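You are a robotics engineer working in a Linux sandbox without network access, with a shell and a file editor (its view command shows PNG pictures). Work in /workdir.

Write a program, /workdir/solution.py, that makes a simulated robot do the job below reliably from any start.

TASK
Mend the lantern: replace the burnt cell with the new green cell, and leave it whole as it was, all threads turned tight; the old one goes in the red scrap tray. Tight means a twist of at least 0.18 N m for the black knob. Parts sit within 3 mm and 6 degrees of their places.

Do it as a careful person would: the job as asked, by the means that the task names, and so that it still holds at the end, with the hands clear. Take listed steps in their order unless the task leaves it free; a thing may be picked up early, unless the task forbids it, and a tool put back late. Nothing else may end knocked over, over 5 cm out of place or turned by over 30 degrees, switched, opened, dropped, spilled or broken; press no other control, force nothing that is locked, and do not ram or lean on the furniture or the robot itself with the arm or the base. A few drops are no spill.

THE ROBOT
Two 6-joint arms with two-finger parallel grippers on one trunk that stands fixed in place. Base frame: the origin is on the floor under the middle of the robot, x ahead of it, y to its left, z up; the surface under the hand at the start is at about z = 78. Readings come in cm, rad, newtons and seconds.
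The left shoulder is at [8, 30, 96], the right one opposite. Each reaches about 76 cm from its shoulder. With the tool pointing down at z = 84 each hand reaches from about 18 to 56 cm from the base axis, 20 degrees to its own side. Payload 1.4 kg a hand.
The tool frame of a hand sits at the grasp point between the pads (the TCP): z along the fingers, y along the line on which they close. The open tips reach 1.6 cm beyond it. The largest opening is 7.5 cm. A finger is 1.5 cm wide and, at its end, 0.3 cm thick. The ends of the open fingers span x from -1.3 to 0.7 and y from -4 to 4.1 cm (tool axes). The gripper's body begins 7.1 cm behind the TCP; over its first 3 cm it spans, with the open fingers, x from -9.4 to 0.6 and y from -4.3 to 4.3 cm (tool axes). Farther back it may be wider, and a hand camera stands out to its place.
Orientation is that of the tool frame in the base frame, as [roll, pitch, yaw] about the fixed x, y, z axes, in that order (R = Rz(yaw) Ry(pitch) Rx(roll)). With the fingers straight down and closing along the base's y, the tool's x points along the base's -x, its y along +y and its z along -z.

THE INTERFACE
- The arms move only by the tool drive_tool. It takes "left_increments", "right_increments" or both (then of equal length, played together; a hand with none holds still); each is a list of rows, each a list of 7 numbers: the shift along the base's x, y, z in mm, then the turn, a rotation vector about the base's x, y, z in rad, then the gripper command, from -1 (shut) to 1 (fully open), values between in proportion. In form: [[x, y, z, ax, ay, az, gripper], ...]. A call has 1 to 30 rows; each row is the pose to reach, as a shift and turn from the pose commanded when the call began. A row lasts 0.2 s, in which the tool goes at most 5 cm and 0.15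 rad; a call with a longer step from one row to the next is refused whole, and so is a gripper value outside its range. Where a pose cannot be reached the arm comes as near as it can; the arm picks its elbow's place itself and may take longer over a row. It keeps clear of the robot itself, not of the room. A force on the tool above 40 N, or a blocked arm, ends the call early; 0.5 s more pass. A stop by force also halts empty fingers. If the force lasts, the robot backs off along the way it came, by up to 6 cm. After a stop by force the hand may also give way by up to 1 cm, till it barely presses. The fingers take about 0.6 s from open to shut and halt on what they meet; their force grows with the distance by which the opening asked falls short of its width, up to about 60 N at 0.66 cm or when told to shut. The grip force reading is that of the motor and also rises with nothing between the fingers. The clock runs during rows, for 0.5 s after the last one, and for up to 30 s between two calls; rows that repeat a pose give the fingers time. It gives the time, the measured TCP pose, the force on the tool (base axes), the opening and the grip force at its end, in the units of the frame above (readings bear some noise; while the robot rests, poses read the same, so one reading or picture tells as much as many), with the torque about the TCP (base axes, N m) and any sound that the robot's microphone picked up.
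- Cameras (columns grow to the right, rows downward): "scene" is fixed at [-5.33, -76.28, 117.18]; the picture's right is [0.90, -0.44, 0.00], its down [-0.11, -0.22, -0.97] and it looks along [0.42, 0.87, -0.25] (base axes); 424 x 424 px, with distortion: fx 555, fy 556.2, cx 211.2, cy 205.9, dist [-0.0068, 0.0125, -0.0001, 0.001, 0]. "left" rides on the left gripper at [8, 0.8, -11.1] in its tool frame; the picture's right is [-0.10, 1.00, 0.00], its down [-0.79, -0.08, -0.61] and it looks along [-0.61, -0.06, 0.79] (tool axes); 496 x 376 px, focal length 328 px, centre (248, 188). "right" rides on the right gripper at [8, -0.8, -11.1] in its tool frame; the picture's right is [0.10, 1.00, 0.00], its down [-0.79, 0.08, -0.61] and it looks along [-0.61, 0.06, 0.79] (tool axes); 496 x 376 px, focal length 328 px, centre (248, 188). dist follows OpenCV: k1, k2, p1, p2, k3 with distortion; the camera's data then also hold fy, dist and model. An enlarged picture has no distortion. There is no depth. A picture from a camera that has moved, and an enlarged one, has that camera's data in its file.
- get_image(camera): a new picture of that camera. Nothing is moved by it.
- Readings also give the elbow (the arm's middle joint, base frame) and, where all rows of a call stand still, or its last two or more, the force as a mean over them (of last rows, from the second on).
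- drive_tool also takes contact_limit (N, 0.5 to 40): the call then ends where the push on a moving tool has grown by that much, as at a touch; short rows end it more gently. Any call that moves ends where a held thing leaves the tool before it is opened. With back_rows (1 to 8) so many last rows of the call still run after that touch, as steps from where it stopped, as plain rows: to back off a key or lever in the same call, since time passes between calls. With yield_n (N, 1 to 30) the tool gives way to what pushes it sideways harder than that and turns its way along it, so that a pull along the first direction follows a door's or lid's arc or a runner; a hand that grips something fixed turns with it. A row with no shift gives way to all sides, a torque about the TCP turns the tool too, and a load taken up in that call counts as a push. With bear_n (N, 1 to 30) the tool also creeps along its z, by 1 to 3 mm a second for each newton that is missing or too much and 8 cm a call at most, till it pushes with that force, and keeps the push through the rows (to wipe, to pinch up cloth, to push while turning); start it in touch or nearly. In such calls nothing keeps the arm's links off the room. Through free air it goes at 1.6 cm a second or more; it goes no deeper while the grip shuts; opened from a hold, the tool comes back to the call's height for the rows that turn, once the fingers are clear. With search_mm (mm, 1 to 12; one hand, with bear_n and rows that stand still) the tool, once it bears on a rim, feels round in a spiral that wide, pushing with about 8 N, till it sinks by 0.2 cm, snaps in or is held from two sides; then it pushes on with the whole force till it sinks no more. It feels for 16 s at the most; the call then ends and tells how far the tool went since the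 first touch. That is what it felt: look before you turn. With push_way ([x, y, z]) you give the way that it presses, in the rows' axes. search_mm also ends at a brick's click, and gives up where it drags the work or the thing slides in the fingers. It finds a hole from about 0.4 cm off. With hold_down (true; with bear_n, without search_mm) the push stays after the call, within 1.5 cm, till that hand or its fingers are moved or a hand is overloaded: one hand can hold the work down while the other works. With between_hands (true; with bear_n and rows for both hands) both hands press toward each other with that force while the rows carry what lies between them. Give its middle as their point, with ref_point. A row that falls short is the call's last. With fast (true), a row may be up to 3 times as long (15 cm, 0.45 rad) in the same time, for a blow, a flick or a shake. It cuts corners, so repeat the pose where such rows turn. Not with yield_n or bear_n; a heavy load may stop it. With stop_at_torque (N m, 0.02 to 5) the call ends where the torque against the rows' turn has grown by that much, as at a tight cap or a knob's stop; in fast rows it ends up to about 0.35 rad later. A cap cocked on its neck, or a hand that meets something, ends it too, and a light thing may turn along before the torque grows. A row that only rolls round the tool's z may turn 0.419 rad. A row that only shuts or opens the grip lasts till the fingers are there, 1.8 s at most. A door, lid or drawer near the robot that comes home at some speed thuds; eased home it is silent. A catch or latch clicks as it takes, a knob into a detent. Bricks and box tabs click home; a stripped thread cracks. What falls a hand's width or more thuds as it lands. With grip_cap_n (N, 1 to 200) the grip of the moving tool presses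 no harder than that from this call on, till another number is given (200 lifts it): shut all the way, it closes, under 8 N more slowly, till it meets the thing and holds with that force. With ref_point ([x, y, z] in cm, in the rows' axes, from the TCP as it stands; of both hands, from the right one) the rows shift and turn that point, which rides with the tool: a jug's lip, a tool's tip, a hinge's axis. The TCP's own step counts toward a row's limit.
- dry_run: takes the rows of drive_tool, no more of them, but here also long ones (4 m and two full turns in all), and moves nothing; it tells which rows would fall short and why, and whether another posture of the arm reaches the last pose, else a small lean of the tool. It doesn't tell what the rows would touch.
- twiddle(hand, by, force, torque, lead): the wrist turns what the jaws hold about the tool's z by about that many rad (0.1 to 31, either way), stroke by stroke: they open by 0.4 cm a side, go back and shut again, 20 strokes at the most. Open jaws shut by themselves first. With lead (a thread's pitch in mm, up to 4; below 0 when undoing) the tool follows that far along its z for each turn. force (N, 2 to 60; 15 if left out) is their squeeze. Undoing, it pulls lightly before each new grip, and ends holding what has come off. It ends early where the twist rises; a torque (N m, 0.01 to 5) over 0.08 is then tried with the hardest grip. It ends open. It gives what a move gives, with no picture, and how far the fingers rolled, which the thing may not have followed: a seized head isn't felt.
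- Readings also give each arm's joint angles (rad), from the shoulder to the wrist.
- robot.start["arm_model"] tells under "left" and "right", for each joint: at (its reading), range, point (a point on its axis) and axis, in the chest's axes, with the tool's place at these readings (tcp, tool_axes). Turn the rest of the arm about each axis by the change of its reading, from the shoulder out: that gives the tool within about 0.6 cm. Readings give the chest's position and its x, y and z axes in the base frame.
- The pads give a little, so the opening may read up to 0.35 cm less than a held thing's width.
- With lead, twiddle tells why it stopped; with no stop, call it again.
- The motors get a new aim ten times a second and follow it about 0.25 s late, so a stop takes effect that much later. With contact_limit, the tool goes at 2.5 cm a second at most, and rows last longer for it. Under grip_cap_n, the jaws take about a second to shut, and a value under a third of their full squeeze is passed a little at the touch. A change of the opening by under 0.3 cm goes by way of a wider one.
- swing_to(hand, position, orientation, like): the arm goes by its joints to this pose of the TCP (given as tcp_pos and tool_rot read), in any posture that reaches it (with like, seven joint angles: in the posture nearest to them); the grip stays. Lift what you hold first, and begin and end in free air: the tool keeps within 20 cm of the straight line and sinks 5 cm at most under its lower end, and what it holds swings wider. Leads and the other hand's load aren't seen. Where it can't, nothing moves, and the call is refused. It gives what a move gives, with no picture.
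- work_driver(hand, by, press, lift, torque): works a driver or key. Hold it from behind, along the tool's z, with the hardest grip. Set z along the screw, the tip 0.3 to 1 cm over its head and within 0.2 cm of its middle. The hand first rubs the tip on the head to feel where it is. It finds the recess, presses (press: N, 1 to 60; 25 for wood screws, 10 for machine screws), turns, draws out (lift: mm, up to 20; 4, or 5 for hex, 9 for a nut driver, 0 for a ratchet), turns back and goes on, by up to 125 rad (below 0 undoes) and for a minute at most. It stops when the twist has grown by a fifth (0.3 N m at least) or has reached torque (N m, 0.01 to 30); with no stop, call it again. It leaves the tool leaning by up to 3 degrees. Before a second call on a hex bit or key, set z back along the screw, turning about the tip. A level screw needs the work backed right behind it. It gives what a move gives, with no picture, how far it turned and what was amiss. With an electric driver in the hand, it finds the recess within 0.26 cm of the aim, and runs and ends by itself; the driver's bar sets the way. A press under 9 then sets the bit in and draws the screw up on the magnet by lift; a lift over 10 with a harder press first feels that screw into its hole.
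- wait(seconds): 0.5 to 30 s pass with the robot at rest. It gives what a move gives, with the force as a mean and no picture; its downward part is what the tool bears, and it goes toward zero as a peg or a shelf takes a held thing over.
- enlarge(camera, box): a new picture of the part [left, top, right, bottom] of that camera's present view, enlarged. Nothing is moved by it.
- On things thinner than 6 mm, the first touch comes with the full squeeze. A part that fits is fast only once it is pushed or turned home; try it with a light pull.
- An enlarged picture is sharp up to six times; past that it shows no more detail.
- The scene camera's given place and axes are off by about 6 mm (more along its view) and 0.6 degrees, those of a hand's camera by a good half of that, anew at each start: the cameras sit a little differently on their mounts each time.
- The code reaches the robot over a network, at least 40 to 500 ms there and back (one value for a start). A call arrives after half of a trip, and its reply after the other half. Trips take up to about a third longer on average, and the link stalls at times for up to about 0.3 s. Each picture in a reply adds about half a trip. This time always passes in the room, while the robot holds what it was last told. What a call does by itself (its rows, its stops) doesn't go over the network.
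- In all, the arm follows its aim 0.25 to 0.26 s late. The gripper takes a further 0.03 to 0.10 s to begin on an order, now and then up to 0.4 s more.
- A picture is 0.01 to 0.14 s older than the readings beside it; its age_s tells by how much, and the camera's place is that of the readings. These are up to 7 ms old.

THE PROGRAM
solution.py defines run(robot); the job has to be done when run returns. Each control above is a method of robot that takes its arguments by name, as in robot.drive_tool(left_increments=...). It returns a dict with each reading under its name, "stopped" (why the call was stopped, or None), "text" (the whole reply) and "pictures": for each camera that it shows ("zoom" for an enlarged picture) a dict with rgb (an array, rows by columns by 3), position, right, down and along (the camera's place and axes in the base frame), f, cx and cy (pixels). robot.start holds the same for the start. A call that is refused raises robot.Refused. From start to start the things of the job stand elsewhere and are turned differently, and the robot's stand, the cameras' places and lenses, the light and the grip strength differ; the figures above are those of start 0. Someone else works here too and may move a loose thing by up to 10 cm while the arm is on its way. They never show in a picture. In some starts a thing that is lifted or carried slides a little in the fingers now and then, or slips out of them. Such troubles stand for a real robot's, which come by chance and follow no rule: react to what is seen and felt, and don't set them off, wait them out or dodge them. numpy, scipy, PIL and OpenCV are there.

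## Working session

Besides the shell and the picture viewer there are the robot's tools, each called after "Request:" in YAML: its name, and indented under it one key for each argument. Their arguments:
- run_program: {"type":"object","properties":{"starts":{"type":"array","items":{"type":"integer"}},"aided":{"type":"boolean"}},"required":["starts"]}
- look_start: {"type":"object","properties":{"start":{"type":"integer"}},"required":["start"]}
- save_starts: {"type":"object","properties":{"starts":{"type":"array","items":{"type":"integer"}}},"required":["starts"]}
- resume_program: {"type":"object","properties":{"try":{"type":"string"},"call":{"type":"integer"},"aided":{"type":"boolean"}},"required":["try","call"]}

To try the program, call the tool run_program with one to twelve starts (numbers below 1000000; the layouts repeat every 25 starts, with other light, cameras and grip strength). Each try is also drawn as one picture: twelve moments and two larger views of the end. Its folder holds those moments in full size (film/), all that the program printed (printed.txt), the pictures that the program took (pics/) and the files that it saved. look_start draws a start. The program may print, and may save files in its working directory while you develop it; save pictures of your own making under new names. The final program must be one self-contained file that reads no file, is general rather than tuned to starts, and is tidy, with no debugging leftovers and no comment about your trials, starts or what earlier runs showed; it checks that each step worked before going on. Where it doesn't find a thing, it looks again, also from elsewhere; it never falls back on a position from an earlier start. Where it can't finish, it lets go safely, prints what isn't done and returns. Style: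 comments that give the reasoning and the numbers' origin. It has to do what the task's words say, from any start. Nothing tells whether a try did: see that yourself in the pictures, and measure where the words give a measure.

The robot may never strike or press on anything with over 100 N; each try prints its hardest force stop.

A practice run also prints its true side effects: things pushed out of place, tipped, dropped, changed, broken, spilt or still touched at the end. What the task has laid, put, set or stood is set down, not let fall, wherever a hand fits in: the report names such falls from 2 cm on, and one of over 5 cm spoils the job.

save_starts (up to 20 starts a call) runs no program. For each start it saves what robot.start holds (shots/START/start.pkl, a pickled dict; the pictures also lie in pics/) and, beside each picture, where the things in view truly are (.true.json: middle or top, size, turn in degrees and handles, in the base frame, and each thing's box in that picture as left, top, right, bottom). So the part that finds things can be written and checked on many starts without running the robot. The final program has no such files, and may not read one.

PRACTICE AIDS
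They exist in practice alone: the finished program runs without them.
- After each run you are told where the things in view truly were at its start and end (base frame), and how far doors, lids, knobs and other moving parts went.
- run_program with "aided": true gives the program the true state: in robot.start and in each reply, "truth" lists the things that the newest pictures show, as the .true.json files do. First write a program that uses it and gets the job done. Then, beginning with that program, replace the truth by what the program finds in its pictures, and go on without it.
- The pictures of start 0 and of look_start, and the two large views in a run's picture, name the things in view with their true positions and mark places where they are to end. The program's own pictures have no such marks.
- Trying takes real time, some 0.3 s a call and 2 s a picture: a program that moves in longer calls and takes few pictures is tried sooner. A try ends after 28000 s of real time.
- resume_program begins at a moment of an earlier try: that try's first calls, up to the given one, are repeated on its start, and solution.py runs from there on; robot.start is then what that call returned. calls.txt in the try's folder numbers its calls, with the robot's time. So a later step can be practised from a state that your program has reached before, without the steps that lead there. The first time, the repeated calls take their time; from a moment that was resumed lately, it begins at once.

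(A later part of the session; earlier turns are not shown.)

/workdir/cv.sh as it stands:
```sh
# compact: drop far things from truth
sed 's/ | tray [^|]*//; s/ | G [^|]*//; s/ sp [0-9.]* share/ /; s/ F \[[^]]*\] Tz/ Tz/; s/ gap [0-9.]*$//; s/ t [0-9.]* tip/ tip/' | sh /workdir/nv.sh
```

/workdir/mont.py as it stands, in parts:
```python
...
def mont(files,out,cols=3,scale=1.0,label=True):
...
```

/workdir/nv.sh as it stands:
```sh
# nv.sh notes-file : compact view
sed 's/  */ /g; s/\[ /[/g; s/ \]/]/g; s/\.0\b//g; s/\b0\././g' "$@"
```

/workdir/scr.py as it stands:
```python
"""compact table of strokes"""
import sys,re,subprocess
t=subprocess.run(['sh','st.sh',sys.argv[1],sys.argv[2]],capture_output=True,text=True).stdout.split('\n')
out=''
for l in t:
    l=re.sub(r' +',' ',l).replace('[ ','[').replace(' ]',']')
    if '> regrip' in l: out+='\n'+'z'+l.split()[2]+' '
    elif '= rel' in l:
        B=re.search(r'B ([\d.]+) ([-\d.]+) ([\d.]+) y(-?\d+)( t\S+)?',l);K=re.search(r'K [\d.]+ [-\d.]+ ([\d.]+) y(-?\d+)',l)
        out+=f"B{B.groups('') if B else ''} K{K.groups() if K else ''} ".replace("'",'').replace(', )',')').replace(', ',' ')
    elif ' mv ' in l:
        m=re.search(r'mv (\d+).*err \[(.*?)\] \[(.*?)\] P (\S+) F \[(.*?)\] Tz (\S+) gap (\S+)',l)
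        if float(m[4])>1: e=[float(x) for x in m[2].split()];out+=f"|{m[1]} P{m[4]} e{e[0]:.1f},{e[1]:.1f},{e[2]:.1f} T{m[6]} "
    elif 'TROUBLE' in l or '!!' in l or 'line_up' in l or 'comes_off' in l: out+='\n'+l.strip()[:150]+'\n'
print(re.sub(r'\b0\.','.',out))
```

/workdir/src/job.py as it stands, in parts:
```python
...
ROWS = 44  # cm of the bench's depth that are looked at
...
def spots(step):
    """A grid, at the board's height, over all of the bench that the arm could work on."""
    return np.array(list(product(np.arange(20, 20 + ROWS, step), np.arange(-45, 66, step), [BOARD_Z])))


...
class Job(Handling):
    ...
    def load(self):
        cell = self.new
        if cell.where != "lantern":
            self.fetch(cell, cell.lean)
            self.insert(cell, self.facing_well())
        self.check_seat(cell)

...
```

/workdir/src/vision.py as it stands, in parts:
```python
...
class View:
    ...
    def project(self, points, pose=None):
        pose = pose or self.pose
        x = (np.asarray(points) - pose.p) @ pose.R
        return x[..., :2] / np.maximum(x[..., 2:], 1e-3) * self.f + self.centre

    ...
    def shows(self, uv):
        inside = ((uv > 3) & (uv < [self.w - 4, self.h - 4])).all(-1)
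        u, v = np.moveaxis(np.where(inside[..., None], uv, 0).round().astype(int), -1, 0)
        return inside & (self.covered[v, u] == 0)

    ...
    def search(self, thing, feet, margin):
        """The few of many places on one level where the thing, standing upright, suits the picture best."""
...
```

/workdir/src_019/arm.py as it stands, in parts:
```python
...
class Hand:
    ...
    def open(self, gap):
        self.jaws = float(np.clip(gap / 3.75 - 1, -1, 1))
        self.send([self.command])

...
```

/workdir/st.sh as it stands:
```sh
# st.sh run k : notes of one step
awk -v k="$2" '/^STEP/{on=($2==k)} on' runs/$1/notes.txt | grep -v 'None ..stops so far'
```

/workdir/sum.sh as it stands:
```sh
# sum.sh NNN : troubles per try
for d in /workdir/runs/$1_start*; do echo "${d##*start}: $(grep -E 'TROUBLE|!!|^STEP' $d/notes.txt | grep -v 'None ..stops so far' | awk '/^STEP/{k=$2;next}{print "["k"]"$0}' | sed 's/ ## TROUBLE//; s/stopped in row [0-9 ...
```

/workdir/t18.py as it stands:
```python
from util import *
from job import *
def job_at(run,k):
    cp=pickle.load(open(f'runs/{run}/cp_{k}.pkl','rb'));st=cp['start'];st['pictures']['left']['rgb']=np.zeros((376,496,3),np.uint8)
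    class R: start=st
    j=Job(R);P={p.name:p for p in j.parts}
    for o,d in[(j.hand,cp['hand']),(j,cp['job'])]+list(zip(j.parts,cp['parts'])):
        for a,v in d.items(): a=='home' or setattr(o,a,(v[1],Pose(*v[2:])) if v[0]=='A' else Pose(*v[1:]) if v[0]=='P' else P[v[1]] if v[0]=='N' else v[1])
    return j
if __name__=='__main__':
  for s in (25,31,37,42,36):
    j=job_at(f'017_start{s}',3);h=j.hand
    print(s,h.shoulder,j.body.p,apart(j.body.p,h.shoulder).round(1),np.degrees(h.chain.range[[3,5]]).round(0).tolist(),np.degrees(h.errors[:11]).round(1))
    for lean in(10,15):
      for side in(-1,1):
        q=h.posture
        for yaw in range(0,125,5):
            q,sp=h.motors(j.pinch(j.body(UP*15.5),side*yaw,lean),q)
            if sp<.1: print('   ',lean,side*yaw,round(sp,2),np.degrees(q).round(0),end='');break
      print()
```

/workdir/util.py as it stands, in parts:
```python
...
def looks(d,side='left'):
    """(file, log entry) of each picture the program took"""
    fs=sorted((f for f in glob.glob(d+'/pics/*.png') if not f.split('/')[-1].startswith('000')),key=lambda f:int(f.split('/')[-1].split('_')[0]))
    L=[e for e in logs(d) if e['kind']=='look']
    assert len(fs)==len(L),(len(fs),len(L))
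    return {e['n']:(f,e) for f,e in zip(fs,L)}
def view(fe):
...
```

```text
The lantern is mended.

start 139: the program ran to its end; ended at 1053 s after 573 calls; force stops 0; side effects: none; picture: runs/021_start139/film.png
truly, at the start (base frame, cm): green cell middle [42.8, 5.5, 82.0], turned -105.0 degrees; light tower middle [48.5, 20.0, 86.9], turned -90.0 degrees; lantern globe middle [48.5, 20.0, 88.5], turned -90.0 degrees; lantern hat middle [48.5, 20.0, 91.4], turned -90.0 degrees; black knob middle [48.5, 20.0, 93.4], turned -90.0 degrees; red scrap tray top [47.5, -8.5, 79.2], turned -90.0 degrees; lantern body middle [48.5, 20.0, 86.2], turned -90.0 degrees; grey rework board middle [47.5, 20.0, 79.5], turned -90.0 degrees; battery middle [38.8, -43.0, 79.3], turned -4.0 degrees; battery lead middle [47.5, -40.6, 79.0], turned to -0.0 degrees (shut 0.0, open 110.0); battery lead middle [46.9, -41.1, 78.9], turned to 0.0 degrees (shut 0.0, open 110.0); battery lead middle [48.8, -41.6, 79.3], turned to 0.0 degrees (shut 0.0, open 110.0); driver board middle [46.2, -43.2, 78.6], turned to -0.0 degrees (shut 0.0, open 170.0); driver board middle [40.9, -45.0, 78.6], turned to -0.0 degrees (shut 0.0, open 170.0); battery middle [48.7, -45.4, 79.3], turned 174.0 degrees; battery middle [55.1, -43.0, 79.3], turned 3.0 degrees
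truly, at the end (base frame, cm): light tower middle [47.9, 20.2, 86.9], turned -89.0 degrees; lantern globe middle [47.9, 20.2, 88.5], turned -89.0 degrees; lantern hat middle [47.9, 20.2, 91.4], turned -91.0 degrees; black knob middle [47.9, 20.1, 93.4], turned -32.0 degrees; burnt cell middle [48.3, -9.2, 82.4], turned 134.0 degrees; red scrap tray top [47.5, -8.5, 79.2], turned -90.0 degrees; battery middle [38.8, -43.0, 79.3], turned -4.0 degrees; driver board middle [40.9, -45.0, 78.6], turned to -0.0 degrees (shut 0.0, open 170.0); lantern body middle [47.9, 20.1, 86.2], turned -89.0 degrees; grey rework board middle [47.5, 20.0, 79.5], turned -90.0 degrees; driver board middle [46.2, -43.2, 78.6], turned to -0.0 degrees (shut 0.0, open 170.0); driver board middle [38.2, -54.8, 78.6], turned to -0.0 degrees (shut 0.0, open 170.0); battery middle [48.7, -45.4, 79.3], turned 174.0 degrees; battery middle [40.9, -56.6, 79.3], turned -173.0 degrees; battery middle [46.3, -54.2, 79.3], turned 9.0 degrees; driver board middle [52.7, -45.2, 78.6], turned to 0.0 degrees (shut 0.0, open 170.0)
truly, parts that move: battery lead turns from 0 (shut) to 110 (open) degrees: -0 at the start, -0 to -0 on the way, -0 at the end; battery lead turns from 0 (shut) to 110 (open) degrees: 0 at the start, 0 to 0 on the way, 0 at the end; battery lead turns from 0 (shut) to 110 (open) degrees: 0 at the start, 0 to 0 on the way, 0 at the end; driver board turns from 0 (shut) to 170 (open) degrees: -0 at the start, -0 to -0 on the way, -0 at the end; driver board turns from 0 (shut) to 170 (open) degrees: -0 at the start, -0 to -0 on the way, -0 at the end; driver board turns from 0 (shut) to 170 (open) degrees: 0 at the start, 0 to 0 on the way, 0 at the end; battery lead turns from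 0 (shut) to 110 (open) degrees: 0 at the start, 0 to 0 on the way, 0 at the end; driver board turns from 0 (shut) to 170 (open) degrees: -0 at the start, -0 to -0 on the way, -0 at the end
The lantern is mended.

start 140: the program ran to its end; ended at 1113 s after 553 calls; force stops 0; side effects: none; picture: runs/021_start140/film.png
truly, at the start (base frame, cm): green cell middle [42.4, 17.3, 82.0], turned 92.0 degrees; light tower middle [48.5, 20.0, 86.9], turned -90.0 degrees; lantern globe middle [48.5, 20.0, 88.5], turned -90.0 degrees; lantern hat middle [48.5, 20.0, 91.4], turned -90.0 degrees; black knob middle [48.5, 20.0, 93.4], turned -90.0 degrees; lantern body middle [48.5, 20.0, 86.2], turned -90.0 degrees; grey rework board middle [47.5, 20.0, 79.5], turned -90.0 degrees; battery middle [38.8, -43.0, 79.3], turned -4.0 degrees; battery lead middle [47.5, -40.6, 79.0], turned to -0.0 degrees (shut 0.0, open 110.0); battery lead middle [46.9, -41.1, 78.9], turned to 0.0 degrees (shut 0.0, open 110.0); battery lead middle [48.8, -41.6, 79.3], turned to 0.0 degrees (shut 0.0, open 110.0); driver board middle [46.2, -43.2, 78.6], turned to -0.0 degrees (shut 0.0, open 170.0); driver board middle [40.9, -45.0, 78.6], turned to -0.0 degrees (shut 0.0, open 170.0); battery middle [48.7, -45.4, 79.3], turned 174.0 degrees; driver board middle [52.7, -45.2, 78.6], turned to 0.0 degrees (shut 0.0, open 170.0); red scrap tray middle [47.5, -8.5, 80.5], turned -90.0 degrees
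truly, at the end (base frame, cm): light tower middle [47.6, 20.5, 86.9], turned -91.0 degrees; lantern globe middle [47.6, 20.5, 88.5], turned -91.0 degrees; lantern hat middle [47.5, 20.5, 91.4], turned -91.0 degrees; black knob middle [47.6, 20.4, 93.4], turned -131.0 degrees; burnt cell middle [48.7, -9.5, 82.4], turned 139.0 degrees; red scrap tray top [47.5, -8.5, 79.2], turned -90.0 degrees; battery middle [38.8, -43.0, 79.3], turned -4.0 degrees; driver board middle [40.9, -45.0, 78.6], turned to -0.0 degrees (shut 0.0, open 170.0); lantern body middle [47.6, 20.4, 86.2], turned -90.0 degrees; driver board middle [46.2, -43.2, 78.6], turned to -0.0 degrees (shut 0.0, open 170.0); driver board middle [38.2, -54.8, 78.6], turned to -0.0 degrees (shut 0.0, open 170.0); grey rework board middle [47.5, 20.0, 79.5], turned -90.0 degrees; battery middle [48.7, -45.4, 79.3], turned 174.0 degrees; battery middle [40.9, -56.6, 79.3], turned -173.0 degrees; battery middle [46.3, -54.2, 79.3], turned 9.0 degrees; driver board middle [52.7, -45.2, 78.6], turned to 0.0 degrees (shut 0.0, open 170.0)
truly, parts that move: battery lead turns from 0 (shut) to 110 (open) degrees: -0 at the start, -0 to -0 on the way, -0 at the end; battery lead turns from 0 (shut) to 110 (open) degrees: 0 at the start, 0 to 0 on the way, 0 at the end; battery lead turns from 0 (shut) to 110 (open) degrees: 0 at the start, 0 to 0 on the way, 0 at the end; driver board turns from 0 (shut) to 170 (open) degrees: -0 at the start, -0 to -0 on the way, -0 at the end; driver board turns from 0 (shut) to 170 (open) degrees: -0 at the start, -0 to -0 on the way, -0 at the end; driver board turns from 0 (shut) to 170 (open) degrees: 0 at the start, 0 to 0 on the way, 0 at the end; driver board turns from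 0 (shut) to 170 (open) degrees: -0 at the start, -0 to -0 on the way, -0 at the end; green press button slides from 0 (shut) to 5 (open) mm: -0 at the start, -0 to -0 on the way, -0 at the end
The lantern is mended.

start 142: the program ran to its end; ended at 928 s after 524 calls; force stops 0; side effects: none; picture: runs/021_start142/film.png
truly, at the start (base frame, cm): green cell middle [48.2, 18.3, 82.0], turned -17.0 degrees; light tower middle [38.5, 20.0, 86.9], turned -90.0 degrees; lantern globe middle [38.5, 20.0, 88.5], turned -90.0 degrees; lantern hat middle [38.5, 20.0, 91.4], turned -90.0 degrees; black knob middle [38.5, 20.0, 93.4], turned -90.0 degrees; red scrap tray top [37.5, -8.5, 79.2], turned -90.0 degrees; lantern body middle [38.5, 20.0, 86.2], turned -90.0 degrees; battery lead middle [38.4, -40.8, 79.1], turned to 0.0 degrees (shut 0.0, open 110.0); battery lead middle [37.5, -40.6, 79.0], turned to -0.0 degrees (shut 0.0, open 110.0); grey rework board middle [37.5, 20.0, 79.5], turned -90.0 degrees; battery lead middle [38.8, -41.6, 79.3], turned to 0.0 degrees (shut 0.0, open 110.0); battery lead middle [36.9, -41.1, 78.9], turned to 0.0 degrees (shut 0.0, open 110.0); battery middle [45.1, -43.0, 79.3], turned 3.0 degrees; driver board middle [36.2, -43.2, 78.6], turned to -0.0 degrees (shut 0.0, open 170.0); battery middle [38.7, -45.4, 79.3], turned 174.0 degrees; driver board middle [42.7, -45.2, 78.6], turned to 0.0 degrees (shut 0.0, open 170.0)
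truly, at the end (base frame, cm): light tower middle [37.3, 20.5, 86.9], turned -89.0 degrees; lantern globe middle [37.3, 20.5, 88.5], turned -89.0 degrees; lantern hat middle [37.3, 20.5, 91.4], turned -95.0 degrees; black knob middle [37.3, 20.5, 93.4], turned -111.0 degrees; burnt cell middle [38.8, -10.3, 82.4], turned 130.0 degrees; red scrap tray top [37.5, -8.5, 79.2], turned -90.0 degrees; battery middle [28.8, -43.0, 79.3], turned -4.0 degrees; driver board middle [30.9, -45.0, 78.6], turned to -0.0 degrees (shut 0.0, open 170.0); lantern body middle [37.3, 20.5, 86.2], turned -89.0 degrees; driver board middle [36.2, -43.2, 78.6], turned to -0.0 degrees (shut 0.0, open 170.0); battery middle [38.7, -45.4, 79.3], turned 174.0 degrees; grey rework board middle [37.5, 20.0, 79.5], turned -90.0 degrees; driver board middle [28.2, -54.8, 78.6], turned to -0.0 degrees (shut 0.0, open 170.0); driver board middle [42.7, -45.2, 78.6], turned to 0.0 degrees (shut 0.0, open 170.0); battery middle [30.9, -56.6, 79.3], turned -173.0 degrees; battery middle [36.3, -54.2, 79.3], turned 9.0 degrees
truly, parts that move: battery lead turns from 0 (shut) to 110 (open) degrees: 0 at the start, 0 to 0 on the way, 0 at the end; battery lead turns from 0 (shut) to 110 (open) degrees: -0 at the start, -0 to -0 on the way, -0 at the end; battery lead turns from 0 (shut) to 110 (open) degrees: 0 at the start, 0 to 0 on the way, 0 at the end; battery lead turns from 0 (shut) to 110 (open) degrees: 0 at the start, 0 to 0 on the way, 0 at the end; driver board turns from 0 (shut) to 170 (open) degrees: -0 at the start, -0 to -0 on the way, -0 at the end; driver board turns from 0 (shut) to 170 (open) degrees: 0 at the start, 0 to 0 on the way, 0 at the end; driver board turns from 0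 (shut) to 170 (open) degrees: -0 at the start, -0 to -0 on the way, -0 at the end; green press button slides from 0 (shut) to 5 (open) mm: -0 at the start, -0 to -0 on the way, -0 at the end
The lantern is mended.

start 143: the program ran to its end; ended at 949 s after 539 calls; force stops 0; side effects: none; picture: runs/021_start143/film.png
truly, at the start (base frame, cm): green cell middle [52.0, 29.6, 82.0], turned -96.0 degrees; light tower middle [48.5, 20.0, 86.9], turned -90.0 degrees; lantern globe middle [48.5, 20.0, 88.5], turned -90.0 degrees; lantern hat middle [48.5, 20.0, 91.4], turned -90.0 degrees; black knob middle [48.5, 20.0, 93.4], turned -90.0 degrees; lantern body middle [48.5, 20.0, 86.2], turned -90.0 degrees; battery middle [38.8, -43.0, 79.3], turned -4.0 degrees; battery lead middle [47.5, -40.6, 79.0], turned to -0.0 degrees (shut 0.0, open 110.0); battery lead middle [46.9, -41.1, 78.9], turned to 0.0 degrees (shut 0.0, open 110.0); grey rework board middle [47.5, 20.0, 79.5], turned -90.0 degrees; battery lead middle [48.8, -41.6, 79.3], turned to 0.0 degrees (shut 0.0, open 110.0); driver board middle [46.2, -43.2, 78.6], turned to -0.0 degrees (shut 0.0, open 170.0); driver board middle [40.9, -45.0, 78.6], turned to -0.0 degrees (shut 0.0, open 170.0); battery middle [48.7, -45.4, 79.3], turned 174.0 degrees; battery middle [55.1, -43.0, 79.3], turned 3.0 degrees; driver board middle [52.7, -45.2, 78.6], turned to 0.0 degrees (shut 0.0, open 170.0)
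truly, at the end (base frame, cm): light tower middle [47.3, 20.2, 86.9], turned -91.0 degrees; lantern globe middle [47.3, 20.2, 88.5], turned -91.0 degrees; lantern hat middle [47.3, 20.2, 91.4], turned -91.0 degrees; black knob middle [47.3, 20.1, 93.4], turned -115.0 degrees; burnt cell middle [38.8, 2.2, 82.4], turned 142.0 degrees; red scrap tray top [38.3, 3.4, 79.2], turned 176.0 degrees; battery middle [38.8, -43.0, 79.3], turned -4.0 degrees; driver board middle [40.9, -45.0, 78.6], turned to -0.0 degrees (shut 0.0, open 170.0); lantern body middle [47.3, 20.1, 86.2], turned -90.0 degrees; driver board middle [38.2, -54.8, 78.6], turned to -0.0 degrees (shut 0.0, open 170.0); driver board middle [46.2, -43.2, 78.6], turned to -0.0 degrees (shut 0.0, open 170.0); grey rework board middle [47.5, 20.0, 79.5], turned -90.0 degrees; battery middle [40.9, -56.6, 79.3], turned -173.0 degrees; battery middle [48.7, -45.4, 79.3], turned 174.0 degrees; battery middle [46.3, -54.2, 79.3], turned 9.0 degrees; driver board middle [52.7, -45.2, 78.6], turned to 0.0 degrees (shut 0.0, open 170.0)
truly, parts that move: battery lead turns from 0 (shut) to 110 (open) degrees: -0 at the start, -0 to -0 on the way, -0 at the end; battery lead turns from 0 (shut) to 110 (open) degrees: 0 at the start, 0 to 0 on the way, 0 at the end; battery lead turns from 0 (shut) to 110 (open) degrees: 0 at the start, 0 to 0 on the way, 0 at the end; driver board turns from 0 (shut) to 170 (open) degrees: -0 at the start, -0 to -0 on the way, -0 at the end; driver board turns from 0 (shut) to 170 (open) degrees: -0 at the start, -0 to -0 on the way, -0 at the end; driver board turns from 0 (shut) to 170 (open) degrees: 0 at the start, 0 to 0 on the way, 0 at the end; green press button slides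 from 0 (shut) to 5 (open) mm: -0 at the start, -0 to -0 on the way, -0 at the end; battery lead turns from 0 (shut) to 110 (open) degrees: 0 at the start, 0 to 0 on the way, 0 at the end
The lantern is mended.

start 144: the program ran to its end; ended at 1079 s after 539 calls; force stops 0; side effects: none; picture: runs/021_start144/film.png
truly, at the start (base frame, cm): green cell middle [48.5, 22.1, 82.0], turned -157.0 degrees; light tower middle [48.5, 15.0, 86.9], turned -90.0 degrees; lantern globe middle [48.5, 15.0, 88.5], turned -90.0 degrees; lantern hat middle [48.5, 15.0, 91.4], turned -90.0 degrees; black knob middle [48.5, 15.0, 93.4], turned -90.0 degrees; red scrap tray top [50.2, -8.9, 79.2], turned -177.0 degrees; lantern body middle [48.5, 15.0, 86.2], turned -90.0 degrees; grey rework board middle [47.5, 15.0, 79.5], turned -90.0 degrees; battery lead middle [47.5, -45.6, 79.0], turned to -0.0 degrees (shut 0.0, open 110.0); battery lead middle [46.9, -46.1, 78.9], turned to 0.0 degrees (shut 0.0, open 110.0); battery middle [38.8, -48.0, 79.3], turned -4.0 degrees; battery lead middle [48.4, -45.8, 79.1], turned to 0.0 degrees (shut 0.0, open 110.0); driver board middle [46.2, -48.2, 78.6], turned to -0.0 degrees (shut 0.0, open 170.0); driver board middle [40.9, -50.0, 78.6], turned to -0.0 degrees (shut 0.0, open 170.0); battery middle [48.7, -50.4, 79.3], turned 174.0 degrees; red scrap tray middle [50.2, -8.9, 80.5], turned -177.0 degrees
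truly, at the end (base frame, cm): light tower middle [47.4, 15.4, 86.9], turned -89.0 degrees; lantern globe middle [47.4, 15.4, 88.5], turned -90.0 degrees; lantern hat middle [47.4, 15.4, 91.4], turned -90.0 degrees; black knob middle [47.5, 15.4, 93.4], turned -148.0 degrees; burnt cell middle [50.7, -9.2, 82.4], turned 140.0 degrees; red scrap tray top [50.2, -8.9, 79.2], turned -177.0 degrees; battery middle [38.8, -48.0, 79.3], turned -4.0 degrees; driver board middle [40.9, -50.0, 78.6], turned to -0.0 degrees (shut 0.0, open 170.0); lantern body middle [47.5, 15.4, 86.2], turned -89.0 degrees; driver board middle [46.2, -48.2, 78.6], turned to -0.0 degrees (shut 0.0, open 170.0); grey rework board middle [47.5, 15.0, 79.5], turned -90.0 degrees; driver board middle [38.2, -59.8, 78.6], turned to -0.0 degrees (shut 0.0, open 170.0); battery middle [48.7, -50.4, 79.3], turned 174.0 degrees; battery middle [40.9, -61.6, 79.3], turned -173.0 degrees; battery middle [46.3, -59.2, 79.3], turned 9.0 degrees; driver board middle [52.7, -50.2, 78.6], turned to 0.0 degrees (shut 0.0, open 170.0)
truly, parts that move: battery lead turns from 0 (shut) to 110 (open) degrees: -0 at the start, -0 to -0 on the way, -0 at the end; battery lead turns from 0 (shut) to 110 (open) degrees: 0 at the start, 0 to 0 on the way, 0 at the end; battery lead turns from 0 (shut) to 110 (open) degrees: 0 at the start, 0 to 0 on the way, 0 at the end; driver board turns from 0 (shut) to 170 (open) degrees: -0 at the start, -0 to -0 on the way, -0 at the end; driver board turns from 0 (shut) to 170 (open) degrees: -0 at the start, -0 to -0 on the way, -0 at the end; driver board turns from 0 (shut) to 170 (open) degrees: 0 at the start, 0 to 0 on the way, 0 at the end; driver board turns from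 0 (shut) to 170 (open) degrees: -0 at the start, -0 to -0 on the way, -0 at the end; green press button slides from 0 (shut) to 5 (open) mm: -0 at the start, -0 to -0 on the way, -0 at the end
The lantern is mended.
```

```bash
cd /workdir; sh sum.sh 021 | cut -c1-330; python3 slips.py 021; sh st.sh 021_start134 12 | sh cv.sh | awk '/line_up/{f=1} f{print}' | sed 's/|| .*\(K [^|]*\).*\(B [^|]*\)/\1\2/' | cut -c1-150 | sed -n 8,75p
```

```text
125: [10] the light tower has left the fingers;[11] the hat doesn't sit in its place;5 [11] the lantern isn't where it was;[11] the hat doesn't sit in its place;5 [11] the lantern isn't where it was; L6 P1 S2
129:  L4 P2 S4
130: 3 [12] the lantern isn't where it was;[12] !! 559 None ['heard: thud'];[12] the lantern isn't where it was;[12] !! 565 None ["left hand out of reach, approached as f;[12] !! 574 None ["left hand out of reach, approached as f;[12] !! 577 None ["left hand out of reach, approached as f;[12] !! 580 None ["left hand out of reach
133:  L4 P2 S3
134: 4 [12] the lantern isn't where it was;[12] !! 493 None ["left hand out of reach, approached as f;[12] !! 498 None ["left hand out of reach, approached as f;[12] !! 505 None ["left hand out of reach, approached as f;[12] !! 510 None ["left hand out of reach, approached as f;[12] !! 513 None ["left hand out of reach, approach
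135:  L4 P2 S3
138:  L4 P2 S3
139:  L5 P2 S5
140:  L4 P2 S4
142: [8] !! 254 the held thing left the tool; the commanded po; L4 P2 S3
143:  L4 P2 S4
144:  L4 P2 S4
021_start125 hat d0.16 p3; hat d0.04 p3
021_start129 light d0.44 p-1
021_start130 
021_start133 
021_start134 
021_start135 
021_start138 light d0.23 p-0
021_start139 
021_start140 
021_start142 light d0.24 p-0; burnt d0.31 p-0; new LEFT
021_start143 new d0.24 p-3
021_start144 
 mv 404 tip [33.95 23.79 16.] err [.1 -.13 -.19] [-.1 .6 -.] P 0 Tz .02
 fit 405 lantern 1.00 foot [36.98 23.24 -.] tilt [.1 -.1] moved [-.11 -.04 -.]
 = rel [-2.69 .54 15.78] head 0 K 33.5 23.5 95.3 y-110 t1 B 36.3 23 86.2 y-89
 mv 406 tip [36.6 23.24 15.6] err [-.13 -.03 -.22] [. .4 .1] P 0 Tz .09
 fit 407 lantern .98 foot [37.03 23.23 .01] tilt [.2 -.2] moved [.07 -.01 .01]
 = rel [-.14 . 15.36] head 0 K 36.1 22.9 94.9 y-110 B 36.3 23 86.2 y-89
 mv 408 tip [36.99 23.16 15.95] err [.16 -.02 .12] [-.1 -.3 .1] P 0 Tz .06
 mv 409 tip [36.85 23.19 15.8] err [.02 -.02 -.03] [-.1 -. .] P 0 Tz .04
 mv 410 tip [36.81 23.22 14.68] err [-.02 -.01 .65] [. . .1] P .5 Tz .01
 fit 411 lantern .84 foot [37.05 23.15 -.03] tilt [.5 -.] moved [.04 -.06 -.03]
 = rel [-. .03 14.49] head 0 K 36.3 23 94 y-110 B 36.3 23 86.2 y-89
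 mv 412 tip [36.66 23.31 14.56] err [-.17 .05 -.01] [.1 .2 .2] P 12 Tz .02
 mv 413 tip [37.14 23.47 14.49] err [.03 -.05 -.07] [.1 .5 .3] P 12 Tz .07
 mv 414 tip [37.2 23.48 14.66] err [.02 -. .12] [. .1 .1] P 0 Tz .08
 mv 415 tip [36.85 23.59 15.43] err [-.04 -.36 -.42] [.2 1. -.] P 0 Tz .02
 mv 416 tip [37.12 23.52 15.72] err [-.01 -.1 -.14] [. .3 -.] P 0 Tz .01
 fit 417 lantern .87 foot [36.94 23.19 1.06] tilt [.6 -.3] moved [-.09 .01 1.09]
 fit 417 lantern .86 foot [36.95 23.21 1.08] tilt [.6 -.3] moved [-.09 .02 .05]
 mv 418 tip [36.91 23.56 14.7] err [-.03 -.29 .26] [.1 .6 -.] P 0 Tz 0
 < knob_comes_off False rise 2075
 > regrip 14.6 85 2.8 40
 mv 421 tip [37.03 22.74 14.53] err [-.07 .01 -.02] [-.2 .2 -.2] P 0 Tz -.05
 fit 422 lantern .97 foot [36.45 23.36 .06] tilt [1. .6] moved [-.53 .3 .06]
 = rel head 0 K 35.9 23.1 94 y164 B 35.9 23.1 86.2 y-90
 mv 423 tip [36.5 23.21 14.42] err [.01 .15 -.21] [.2 .4 .] P 0 Tz .03
 mv 424 tip [36.93 23.11 14.82] err [.04 -.26 .19] [. -.5 .] P 0 Tz -.04
 shut 40 2.72 36.1
 mv 426 tip [36.53 23.16 14.53] err [-.03 .12 -.1] [.1 .3 .1] P 18 Tz .05
 mv 427 tip [36.61 23.42 14.45] err [.4 -.12 -.18] [-.9 1. .5] P 18 Tz .05
 > regrip 14.5 85 2.8 40
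 mv 430 tip [36.55 23.14 14.51] err [-.03 .09 -.07] [-.1 .5 -.1] P 0 Tz -.06
 fit 431 lantern .97 foot [36.56 23.3 -.01] tilt [.9 .4] moved [-. -.08 -.01]
 = rel head 0 K 35.9 23 94 y-6 B 35.9 23 86.2 y-90
 mv 432 tip [36.93 23.05 14.5] err [.06 -.2 -.01] [. -.5 .] P 0 Tz -.02
 mv 433 tip [36.62 23.05 14.5] err [-.03 .08 -.02] [-. .2 .1] P 0 Tz -.01
 shut 40 2.66 35.1
 mv 435 tip [36.38 23.06 14.3] err [-.08 .29 -.22] [-. .9 .1] P 18 Tz .01
 mv 436 tip [36.56 23.55 14.14] err [.22 -.23 -.38] [.2 1.3 .4] P 18 Tz .06
 > regrip 14.5 85 2.8 40
 mv 439 tip [36.61 22.99 14.36] err [-.09 .06 -.11] [-. .4 .] P 0 Tz -.05
 fit 440 lantern .96 foot [36.6 23.32 -.] tilt [.7 .4] moved [-.05 .02 -.01]
 = rel head 0 K 35.9 23.1 93.9 y-175 B 35.9 23.1 86.2 y-91
 mv 441 tip [36.65 23.02 14.39] err [-.07 . -.09] [-. .2 .1] P 0 Tz .03
 shut 40 2.69 35.9
 mv 443 tip [36.47 23.12 14.18] err [-.02 .2 -.3] [.1 .7 -.] P 18 Tz -.05
 mv 444 tip [36.64 23.54 14.02] err [.24 -.12 -.45] [-.1 1.3 .3] P 18 Tz .06
 > regrip 14.4 85 2.8 40
 mv 447 tip [36.58 23.05 14.32] err [-.06 .07 -.11] [. .5 -.2] P 0 Tz -.04
 fit 448 lantern .98 foot [36.75 23.38 -.] tilt [.4 .4] moved [.06 .06 -.]
 = rel head 0 K 35.9 23.1 93.9 y15 B 35.9 23.1 86.2 y-91
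 mv 449 tip [36.75 23.13 14.44] err [-.02 -.01 .01] [-.1 -. -.1] P 0 Tz .06
 shut 40 2.66 34.9
 mv 451 tip [36.66 23.29 14.18] err [.11 .11 -.25] [.2 .4 .1] P 18 Tz .02
 mv 452 tip [36.58 23.44 14.03] err [.41 -.22 -.4] [-.6 1.5 .5] P 18 Tz .07
 > regrip 14.4 85 2.8 40
 mv 455 tip [36.66 23.32 14.3] err [.13 .11 -.09] [.6 .4 -.2] P 0 Tz -.07
 fit 456 lantern .09 foot [36.68 23.9 -.01] tilt [.7 -1.1] moved [-.04 .3 -.01]
 fit 456 lantern .08 foot [36.65 23.59 .01] tilt [.1 -.1] moved [-.15 .13 .01]
 ## TROUBLE the lantern isn't where it was
 > free_hand
 mv 459 tip [35.28 18.43 18.11] err [-.08 -.06 -.19] [-.2 .1 .4] P 0 Tz -.05
 > take_stock
 mv 460 tip [25.65 26.74 14.94] err [-. -. .16] [-.1 -.5 .3] P 0 Tz .07
 fit 461 lantern .97 foot [36.52 23.34 -.01] tilt [-13.9 .] moved [-2.22 -.1 -.25]
 = rel head 0 K 32.2 23.1 93.4 y-155 t14 B 34 23.1 86 y-94 t14
 < see_button True rise 1397
 < span 90 15 [-. 4.77 .2 -2.55 1.04 -.16 -.22 .62] .7158818778337107 [.04 .04 .18]
 > straddle 14.4
```

```bash
cd /workdir && grep -H 'work_spot' runs/0{18,19,21}_start*/notes.txt | sed 's/runs.//; s/.notes.txt: *< work_spot//; s/ rise.*//' | tr '\n' ';'; cat > t24.py <<'E'
from t18 import *
ims=[]
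for run in sys.argv[1:]:
    j=job_at(run,3);B=j.bare.reshape(ROWS,-1)
    lk=looks('runs/'+run);n=pickle.load(open(f'runs/{run}/cp_2.pkl','rb'))['n'];ns=[k for k in lk if k<=n][-2:]
    for k in ns:
        v=view(lk[k]);im=np.clip(v.rgb*1.2,0,255).astype(np.uint8);P=spots(1)
        for u,s in zip(v.project(P[j.bare]),v.shows(v.project(P[j.bare]))):
            if s: im[int(u[1]),int(u[0])]=(255,0,255)
        ims.append(im)
mont(ims,'m.png',2,1.2)
E
python3 t24.py 021_start134 021_start130
```

```text
018_start54 [42.  30.  78.8];018_start55 [39.  16.  78.8];018_start61 [38.  14.  78.8];018_start65 [42.  30.  78.8];018_start66 [35.   9.  78.8];018_start68 [41.  22.  78.8];018_start69 [39.  13.  78.8];018_start70 [41.  22.  78.8];018_start71 [39.  16.  78.8];019_start77 [41.  22.  78.8];019_start84 [41.  22.  78.8];019_start89 [40.  20.  78.8];019_start97 [40.  19.  78.8];019_start98 [40.  19.  78.8];019_start99 [39.  16.  78.8];021_start129 [42.  30.  78.8];021_start130 [39.  16.  78.8];021_start134 [41.  22.  78.8];021_start139 [40.  20.  78.8];021_start140 [42.  30.  78.8];021_start143 [41.  22.  78.8];021_start144 [39.  13.  78.8];
```

View /workdir/m.png

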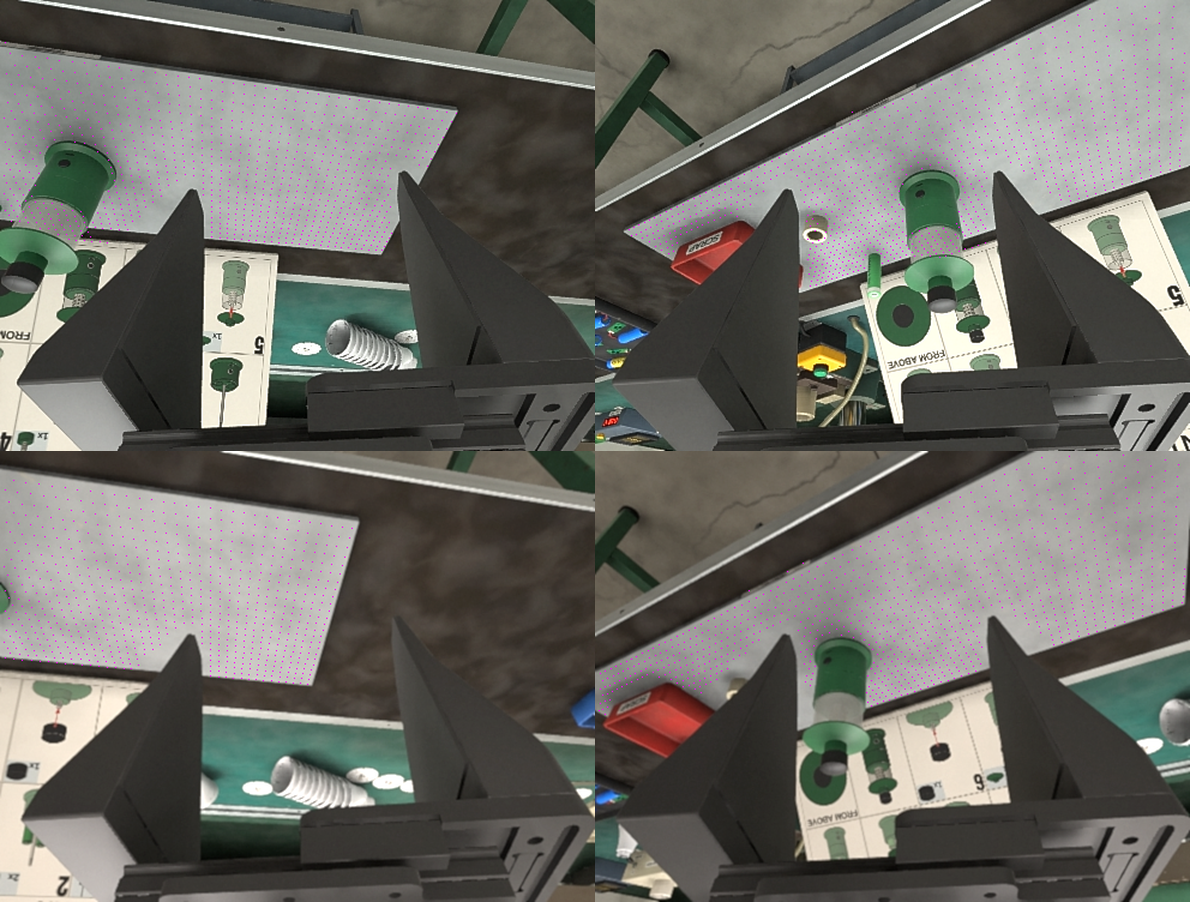

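```bash
cd /workdir && cat > creep.py <<'E'
import re,glob,sys
for d in sorted(sum((glob.glob(f'runs/{r}_start*') for r in sys.argv[1:]),[])):
    L=open(d+'/notes.txt').read().split('\n');out=[];last=None;x0=None;pend=None
    for l in L:
        m=re.search(r'B ([\d.]+) ([-\d.]+) ([\d.]+) y',l)
        if m:
            last=float(m[1]),float(m[2]);x0=x0 or last[0]-13
        k=l.split()[1] if l.startswith('STEP') else None
        if last and (k in('4','5','8','10','12','13','14') or '> shift_lantern' in l): out.append('%s:%.1f'%(k or 's',last[0]-x0))
    print(d[5:].replace('start',''),' '.join(out))
E
python3 creep.py 018 019 021
```

```text
018_54 s:13.0 4:5.4 5:5.3 s:5.4 8:4.5 s:4.5 10:4.0 12:4.0 13:3.1 s:3.1 14:12.1
018_55 s:13.0 4:3.7 5:3.5 s:3.5 8:3.0 s:3.0 10:2.3 12:2.3 13:1.2 s:1.2 14:12.0
018_57 4:13.0 5:13.1 s:13.1 8:12.3 s:12.3 10:11.3 12:11.3 13:11.1 s:11.1 14:12.1
018_59 
018_61 s:13.0 4:3.5 5:3.2 s:3.2 8:2.4 s:2.4 10:1.9 12:1.9 13:1.6 s:1.6 s:11.7 s:12.4 s:11.9 s:12.5 s:11.7 s:12.6 s:11.6 s:12.7 s:12.0 s:12.6 s:11.9 s:12.8 s:12.2 s:12.7 s:11.5 s:12.8 s:11.6 s:12.5 s:11.9
018_63 4:13.0 5:11.3 s:11.3 8:11.0 s:10.9 10:10.4 12:10.4 13:11.1 s:11.1 s:12.3 s:12.7 s:12.3 s:12.7 s:12.3 s:12.6 s:12.3 s:12.6 s:12.0 s:12.3 14:12.2
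018_65 s:13.0 4:5.1 5:5.2 s:5.3 8:4.4 s:4.4 10:3.5 12:3.5 13:3.1 s:3.1 14:12.2
018_66 s:13.0 4:5.8 5:5.4 s:5.4 8:5.2 s:5.2 10:4.4 12:4.5 13:4.6 s:4.6 14:12.3
018_68 s:13.0 4:4.3 5:4.4 s:4.4 8:3.8 s:3.8 10:3.0 12:3.0 13:2.7 s:2.7 14:12.4
018_69 s:13.0 4:3.7 5:3.1 s:3.1 8:2.4 s:2.5 10:1.9 12:1.9 13:0.2 s:0.2 14:12.3
018_70 s:13.0 4:3.0 5:3.2 s:3.2 8:2.7 s:2.7 10:1.9 12:1.9 13:1.5 s:1.5 14:12.0
018_71 s:13.0 4:6.5 5:6.9 s:6.9 8:6.5 s:6.5 10:5.7 12:5.8 13:5.6 s:5.6 14:12.1
019_76 4:13.0 5:13.3 s:13.3 8:12.6 s:12.6 10:12.6 12:12.7 13:12.6 s:12.6 14:12.1
019_77 s:13.0 4:5.1 5:5.1 s:5.1 8:4.1 s:4.1 10:3.4 12:3.5 13:2.7 s:2.7 14:12.2
019_78 4:13.0 5:12.8 s:12.8 8:12.1 s:12.2 10:11.2 12:11.3 13:10.9 s:10.9 14:12.0
019_81 4:13.0 5:13.0 s:13.0 8:12.2 s:12.2 10:11.2 12:11.2 13:11.1 s:11.1 14:12.1
019_83 4:13.0 5:12.9 s:12.9 8:12.3 s:12.3 10:11.8 12:11.8 13:11.2 s:11.2 14:11.9
019_84 s:13.0 4:3.6 5:3.6 s:3.6 8:2.8 s:2.8 10:1.9 12:1.9 13:1.4 s:1.4 14:12.1
019_85 4:13.0 5:12.9 s:12.9 8:12.3 s:12.4 10:11.8 12:11.8 13:10.8 s:10.8 14:12.2
019_89 s:13.0 4:4.8 5:4.7 s:4.7 8:4.2 s:4.2 10:3.5 12:3.6 13:3.5 s:3.5 14:12.0
019_92 4:13.0 5:13.1 s:13.1 8:12.6 s:12.6 10:11.7 12:11.7 13:11.4 s:11.4 14:12.5
019_97 s:13.0 4:4.8 5:4.6 s:4.6 8:4.1 s:4.1 10:3.6 12:3.7 13:2.8 s:2.8 14:12.4
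019_98 s:13.0 4:5.0 5:4.6 s:4.6 8:4.2 s:4.2 10:3.6 12:3.7 13:2.8 s:2.8 14:12.2
019_99 s:13.0 4:3.4 5:3.3 s:3.3 8:2.7 s:2.7 10:2.1 12:2.1 13:0.8 s:0.8 14:12.1
021_125 4:13.0 5:12.0 s:12.0 8:11.5 s:11.5 10:11.1
021_129 s:13.0 4:5.9 5:6.0 s:6.0 8:5.4 s:5.4 10:4.8 12:4.8 13:4.0 s:4.0 14:12.1
021_130 s:13.0 4:3.5 5:3.1 s:3.2 8:2.5 s:2.5 10:2.2 12:2.2
021_133 4:13.0 5:12.7 s:12.7 8:12.3 s:12.3 10:11.4 12:11.4 13:10.8 s:10.8 14:11.9
021_134 s:13.0 4:3.1 5:3.1 s:3.1 8:2.2 s:2.3 s:1.4 10:0.8 12:0.8
021_135 4:13.0 5:13.0 s:13.0 8:12.3 s:12.3 10:11.3 12:11.3 13:10.3 s:10.3 14:12.0
021_138 4:13.0 5:12.9 s:12.9 8:12.3 s:12.3 10:11.5 12:11.5 13:10.2 s:10.2 14:12.1
021_139 s:13.0 4:5.0 5:4.7 s:4.7 8:4.1 s:4.1 s:3.1 10:2.5 12:2.6 13:0.5 s:0.5 14:12.4
021_140 s:13.0 4:5.0 5:5.2 s:5.2 8:4.3 s:4.3 10:3.8 12:3.8 13:2.8 s:2.8 14:12.1
021_142 4:13.0 5:13.2 s:13.2 8:12.5 s:12.5 10:11.8 12:11.8 13:11.6 s:11.6 14:11.8
021_143 s:13.0 4:4.0 5:4.2 s:4.2 8:3.4 s:3.4 10:2.9 12:2.9 13:1.7 s:1.7 14:11.8
021_144 s:13.0 4:3.7 5:3.1 s:3.1 8:2.6 s:2.6 10:1.8 12:1.8 13:0.3 s:0.3 14:12.0
```

```bash
cd /workdir && sh st.sh 021_start134 3 | sh cv.sh | sed 's/|| .*\(B [^|]*\)/\1/' | cut -c1-130 | head -24;  python3 scr.py 021_start134 4 | cut -c1-150 | head -20; sh st.sh 021_start134 7 | sh cv.sh | sed 's/|| .*\(B [^|]*\)/\1/' | cut -c1-130 | awk '/shift_lantern/{f=1} f{print} /see_wells/&&f{exit}'
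```

```text
STEP 3 bring_near call 25 t 44.9 real 50
 < work_spot [41. 22. 78.8] rise 0
 > shift_lantern 0 [41. 22. 78.8]
 < span 55 20 [. .39 -.55 -1.43 1.1 -.09 -.03 1.08] .27151378076819577 [.02 -.13 .17]
 > straddle 14
 mv 27 tip [44.58 17.27 17.66] err [.02 .39 -.35] [.2 .4 .5] P 0 Tz .07
 fit 28 lantern .93 foot [49.42 15.08 .07] tilt [-.1 .] moved [-.1 -.09 .07]
 = rel head 0 B 48.5 15 86.2 y-90
 mv 29 tip [49.09 15.39 14.09] err [-.02 .19 .06] [. .1 .3] P 0 Tz -.02
 > regrip 14 3 2.8 40
 mv 30 tip [49.07 15.23 13.96] err [.01 .05 -.08] [-.1 . -.2] P 0 Tz -.07
 fit 31 lantern .93 foot [49.51 15.19 -.02] tilt [-.7 .3] moved [.03 .13 -.02]
 = rel head 0 B 48.5 15 86.2 y-90
 mv 32 tip [48.89 15.35 13.87] err [.05 -.04 -.1] [.2 .2 -.3] P 0 Tz -.07
 shut 40 2.69 34.8
 mv 34 tip [48.23 15.51 14.78] err [-.58 -.07 -.48] [.4 1.6 -.1] P 0 Tz .03
 mv 35 tip [39.81 22.25 14.38] err [-.65 -.1 -.88] [.6 2.2 -.2] P 0 Tz .08
 > lower .5
 mv 36 tip [39.38 22.42 13.74] err [-1.13 -.05 .28] [.5 2.1 -.1] P .5 Tz -.06
 mv 37 tip [39.39 22.4 13.64] err [-1.11 -.07 .68] [.4 2. .1] P .5 Tz -.03
 mv 40 tip [40.7 22.05 13.93] err [.18 -.04 -.04] [. -. -.2] P 0 Tz -.07
 mv 41 tip [35.9 23.12 18.06] err [.07 -.04 .13] [-.1 -.4 -.] P 0 Tz -.05
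 mv 42 tip [25.98 26.6 16.67] err [. -.01 .31] [-.1 -.8 .2] P 0 Tz .07
 fit 43 lantern .87 foot [39.49 22.45 .16] tilt [. -.3] moved [-1.43 .38 .16]
B(38.6 22.1 86.2 -90) K(93.4 -90) 
z14.0 B(38.6 22.1 86.2 -90) K(93.4 -90) |64 P27 e0.1,-.1,-.5 T-.11 |65 P27 e0.3,.1,-.4 T-.05 
z14.0 B(38.6 22.1 86.2 -89) K(93.5 81) |71 P18 e-.1,.0,.1 T-.09 |72 P18 e0.2,-.0,.1 T-.09 
z14.1 B(38.6 22.1 86.2 -89) K(93.5 -110) |78 P18 e-.1,.1,-.0 T-.07 |79 P18 e0.2,-.1,.1 T-.08 
z14.1 B(38.6 22.1 86.2 -88) K(93.6 60) |85 P18 e0.1,.0,.0 T-.1 |86 P18 e0.2,-.1,.0 T-.06 
z14.2 B(38.6 22.1 86.2 -88) K(93.6 -130) |92 P18 e-.1,.0,-.0 T-.04 |93 P18 e0.3,-.0,.1 T-.05 
z14.2 B(38.6 22.1 86.2 -88) K(93.7 41) |99 P18 e0.1,.0,-.1 T-.09 |100 P18 e0.3,.0,-.1 T-.03 
z14.3 B(38.6 22 86.2 -87) K(93.7 -149) |106 P18 e-.1,-.0,.1 T-.13 |107 P18 e0.2,.0,.1 T-.05 
z14.3 B(38.6 22 86.2 -87) K(93.8 21) |113 P18 e-.0,-.1,-.1 T-.1 |114 P18 e0.3,.0,.0 T-.06 
z14.4 B(38.6 22 86.2 -87) K(93.8 -169) |120 P18 e0.0,.0,-.1 T-.07 |121 P18 e0.3,-.0,.0 T-.07 
z14.4 B(38.6 22 86.2 -86) K(93.9 1) |129 P18 e-.0,.0,-.2 T-.02 |130 P18 e0.3,-.0,-.2 T-.06 
z14.5 B(38.6 22 86.2 -86) K(93.9 171) |138 P18 e-.0,-.0,-.1 T-.02 |139 P18 e0.2,.0,-.0 T-.04 
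z14.5 B(38.6 21.9 86.2 -86) K(94 -19) |145 P18 e-.1,.1,-.1 T-.11 |146 P18 e0.2,-.1,-.1 T-.07 
z14.6 B(38.6 21.9 86.2 -85) K(94 151) |152 P18 e0.0,-.0,-.0 T-.11 |153 P18 e0.3,.0,-.0 T-.1 
< knob_comes_off True rise 2206
B(38.6 21.9 86.2 -85) K(79.6 -111) 
 > shift_lantern -100.5 [39.35 22.25 78.97]
 < span 80 15 [-. 1.3 -.46 -1.37 1.07 -.51 -. .55] .03336689426655727 [-.02 .05 .15]
 > straddle 11.3
 mv 222 tip [34.18 23.53 15.23] err [.09 .07 -.24] [-.1 .2 -.1] P 0 Tz -.09
 fit 223 lantern .89 foot [39.36 22.18 .15] tilt [-.2 .1] moved [.01 -.07 .15]
 = rel head 5 B 38.6 21.9 86.2 y-85
 mv 224 tip [39.19 22.23 11.71] err [.2 .01 .26] [-.3 -.7 .1] P 0 Tz -.05
 > regrip 11.3 50.3 .5 40
 mv 225 tip [38.86 21.95 11.5] err [-.16 .07 .06] [. -.1 -.3] P 0 Tz -.02
 fit 226 lantern .88 foot [39.41 22.19 .11] tilt [-.1 -.] moved [.07 -.01 .11]
 = rel head 5 B 38.6 21.9 86.2 y-85
 mv 227 tip [39.27 21.99 11.57] err [.12 -.07 .16] [-. -.2 .] P 0 Tz -.07
 mv 228 tip [39.39 21.96 11.54] err [.2 -.17 .13] [-.1 -.5 .1] P 0 Tz -.04
 shut 40 .51 45.6
 mv 230 tip [38.69 22.14 12.24] err [-.22 .36 -.47] [.4 1.3 .1] P 0 Tz -.04
 mv 231 tip [39. 22.61 12.39] err [-.09 -.12 -.32] [.5 1. -.1] P 0 Tz .06
 > lower .5
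 mv 232 tip [38.74 22.66 11.46] err [-.26 -.33 .55] [.4 1. -.1] P .5 Tz -.05
 mv 235 tip [39.08 22.26 11.34] err [.1 -.06 -.07] [. -. -.1] P 0 Tz -.08
 mv 236 tip [34.21 23.42 15.48] err [-.01 .02 .14] [-. -.1 .] P 0 Tz -.02
 mv 237 tip [27.96 25.58 14.65] err [-.25 -.19 .23] [-. -.1 -.1] P 0 Tz .04
 fit 238 lantern .85 foot [38.52 22.83 .06] tilt [-.2 -.] moved [-.85 .57 .06]
 = rel head -95 B 37.8 22.6 86.2 y174
 < see_button False rise 2206
 fit 239 lantern .84 foot [38.47 22.83 .1] tilt [. -.] moved [-.02 . .1]
 = rel head -95 B 37.8 22.6 86.2 y174
 < see_wells 272 rise 2206
```

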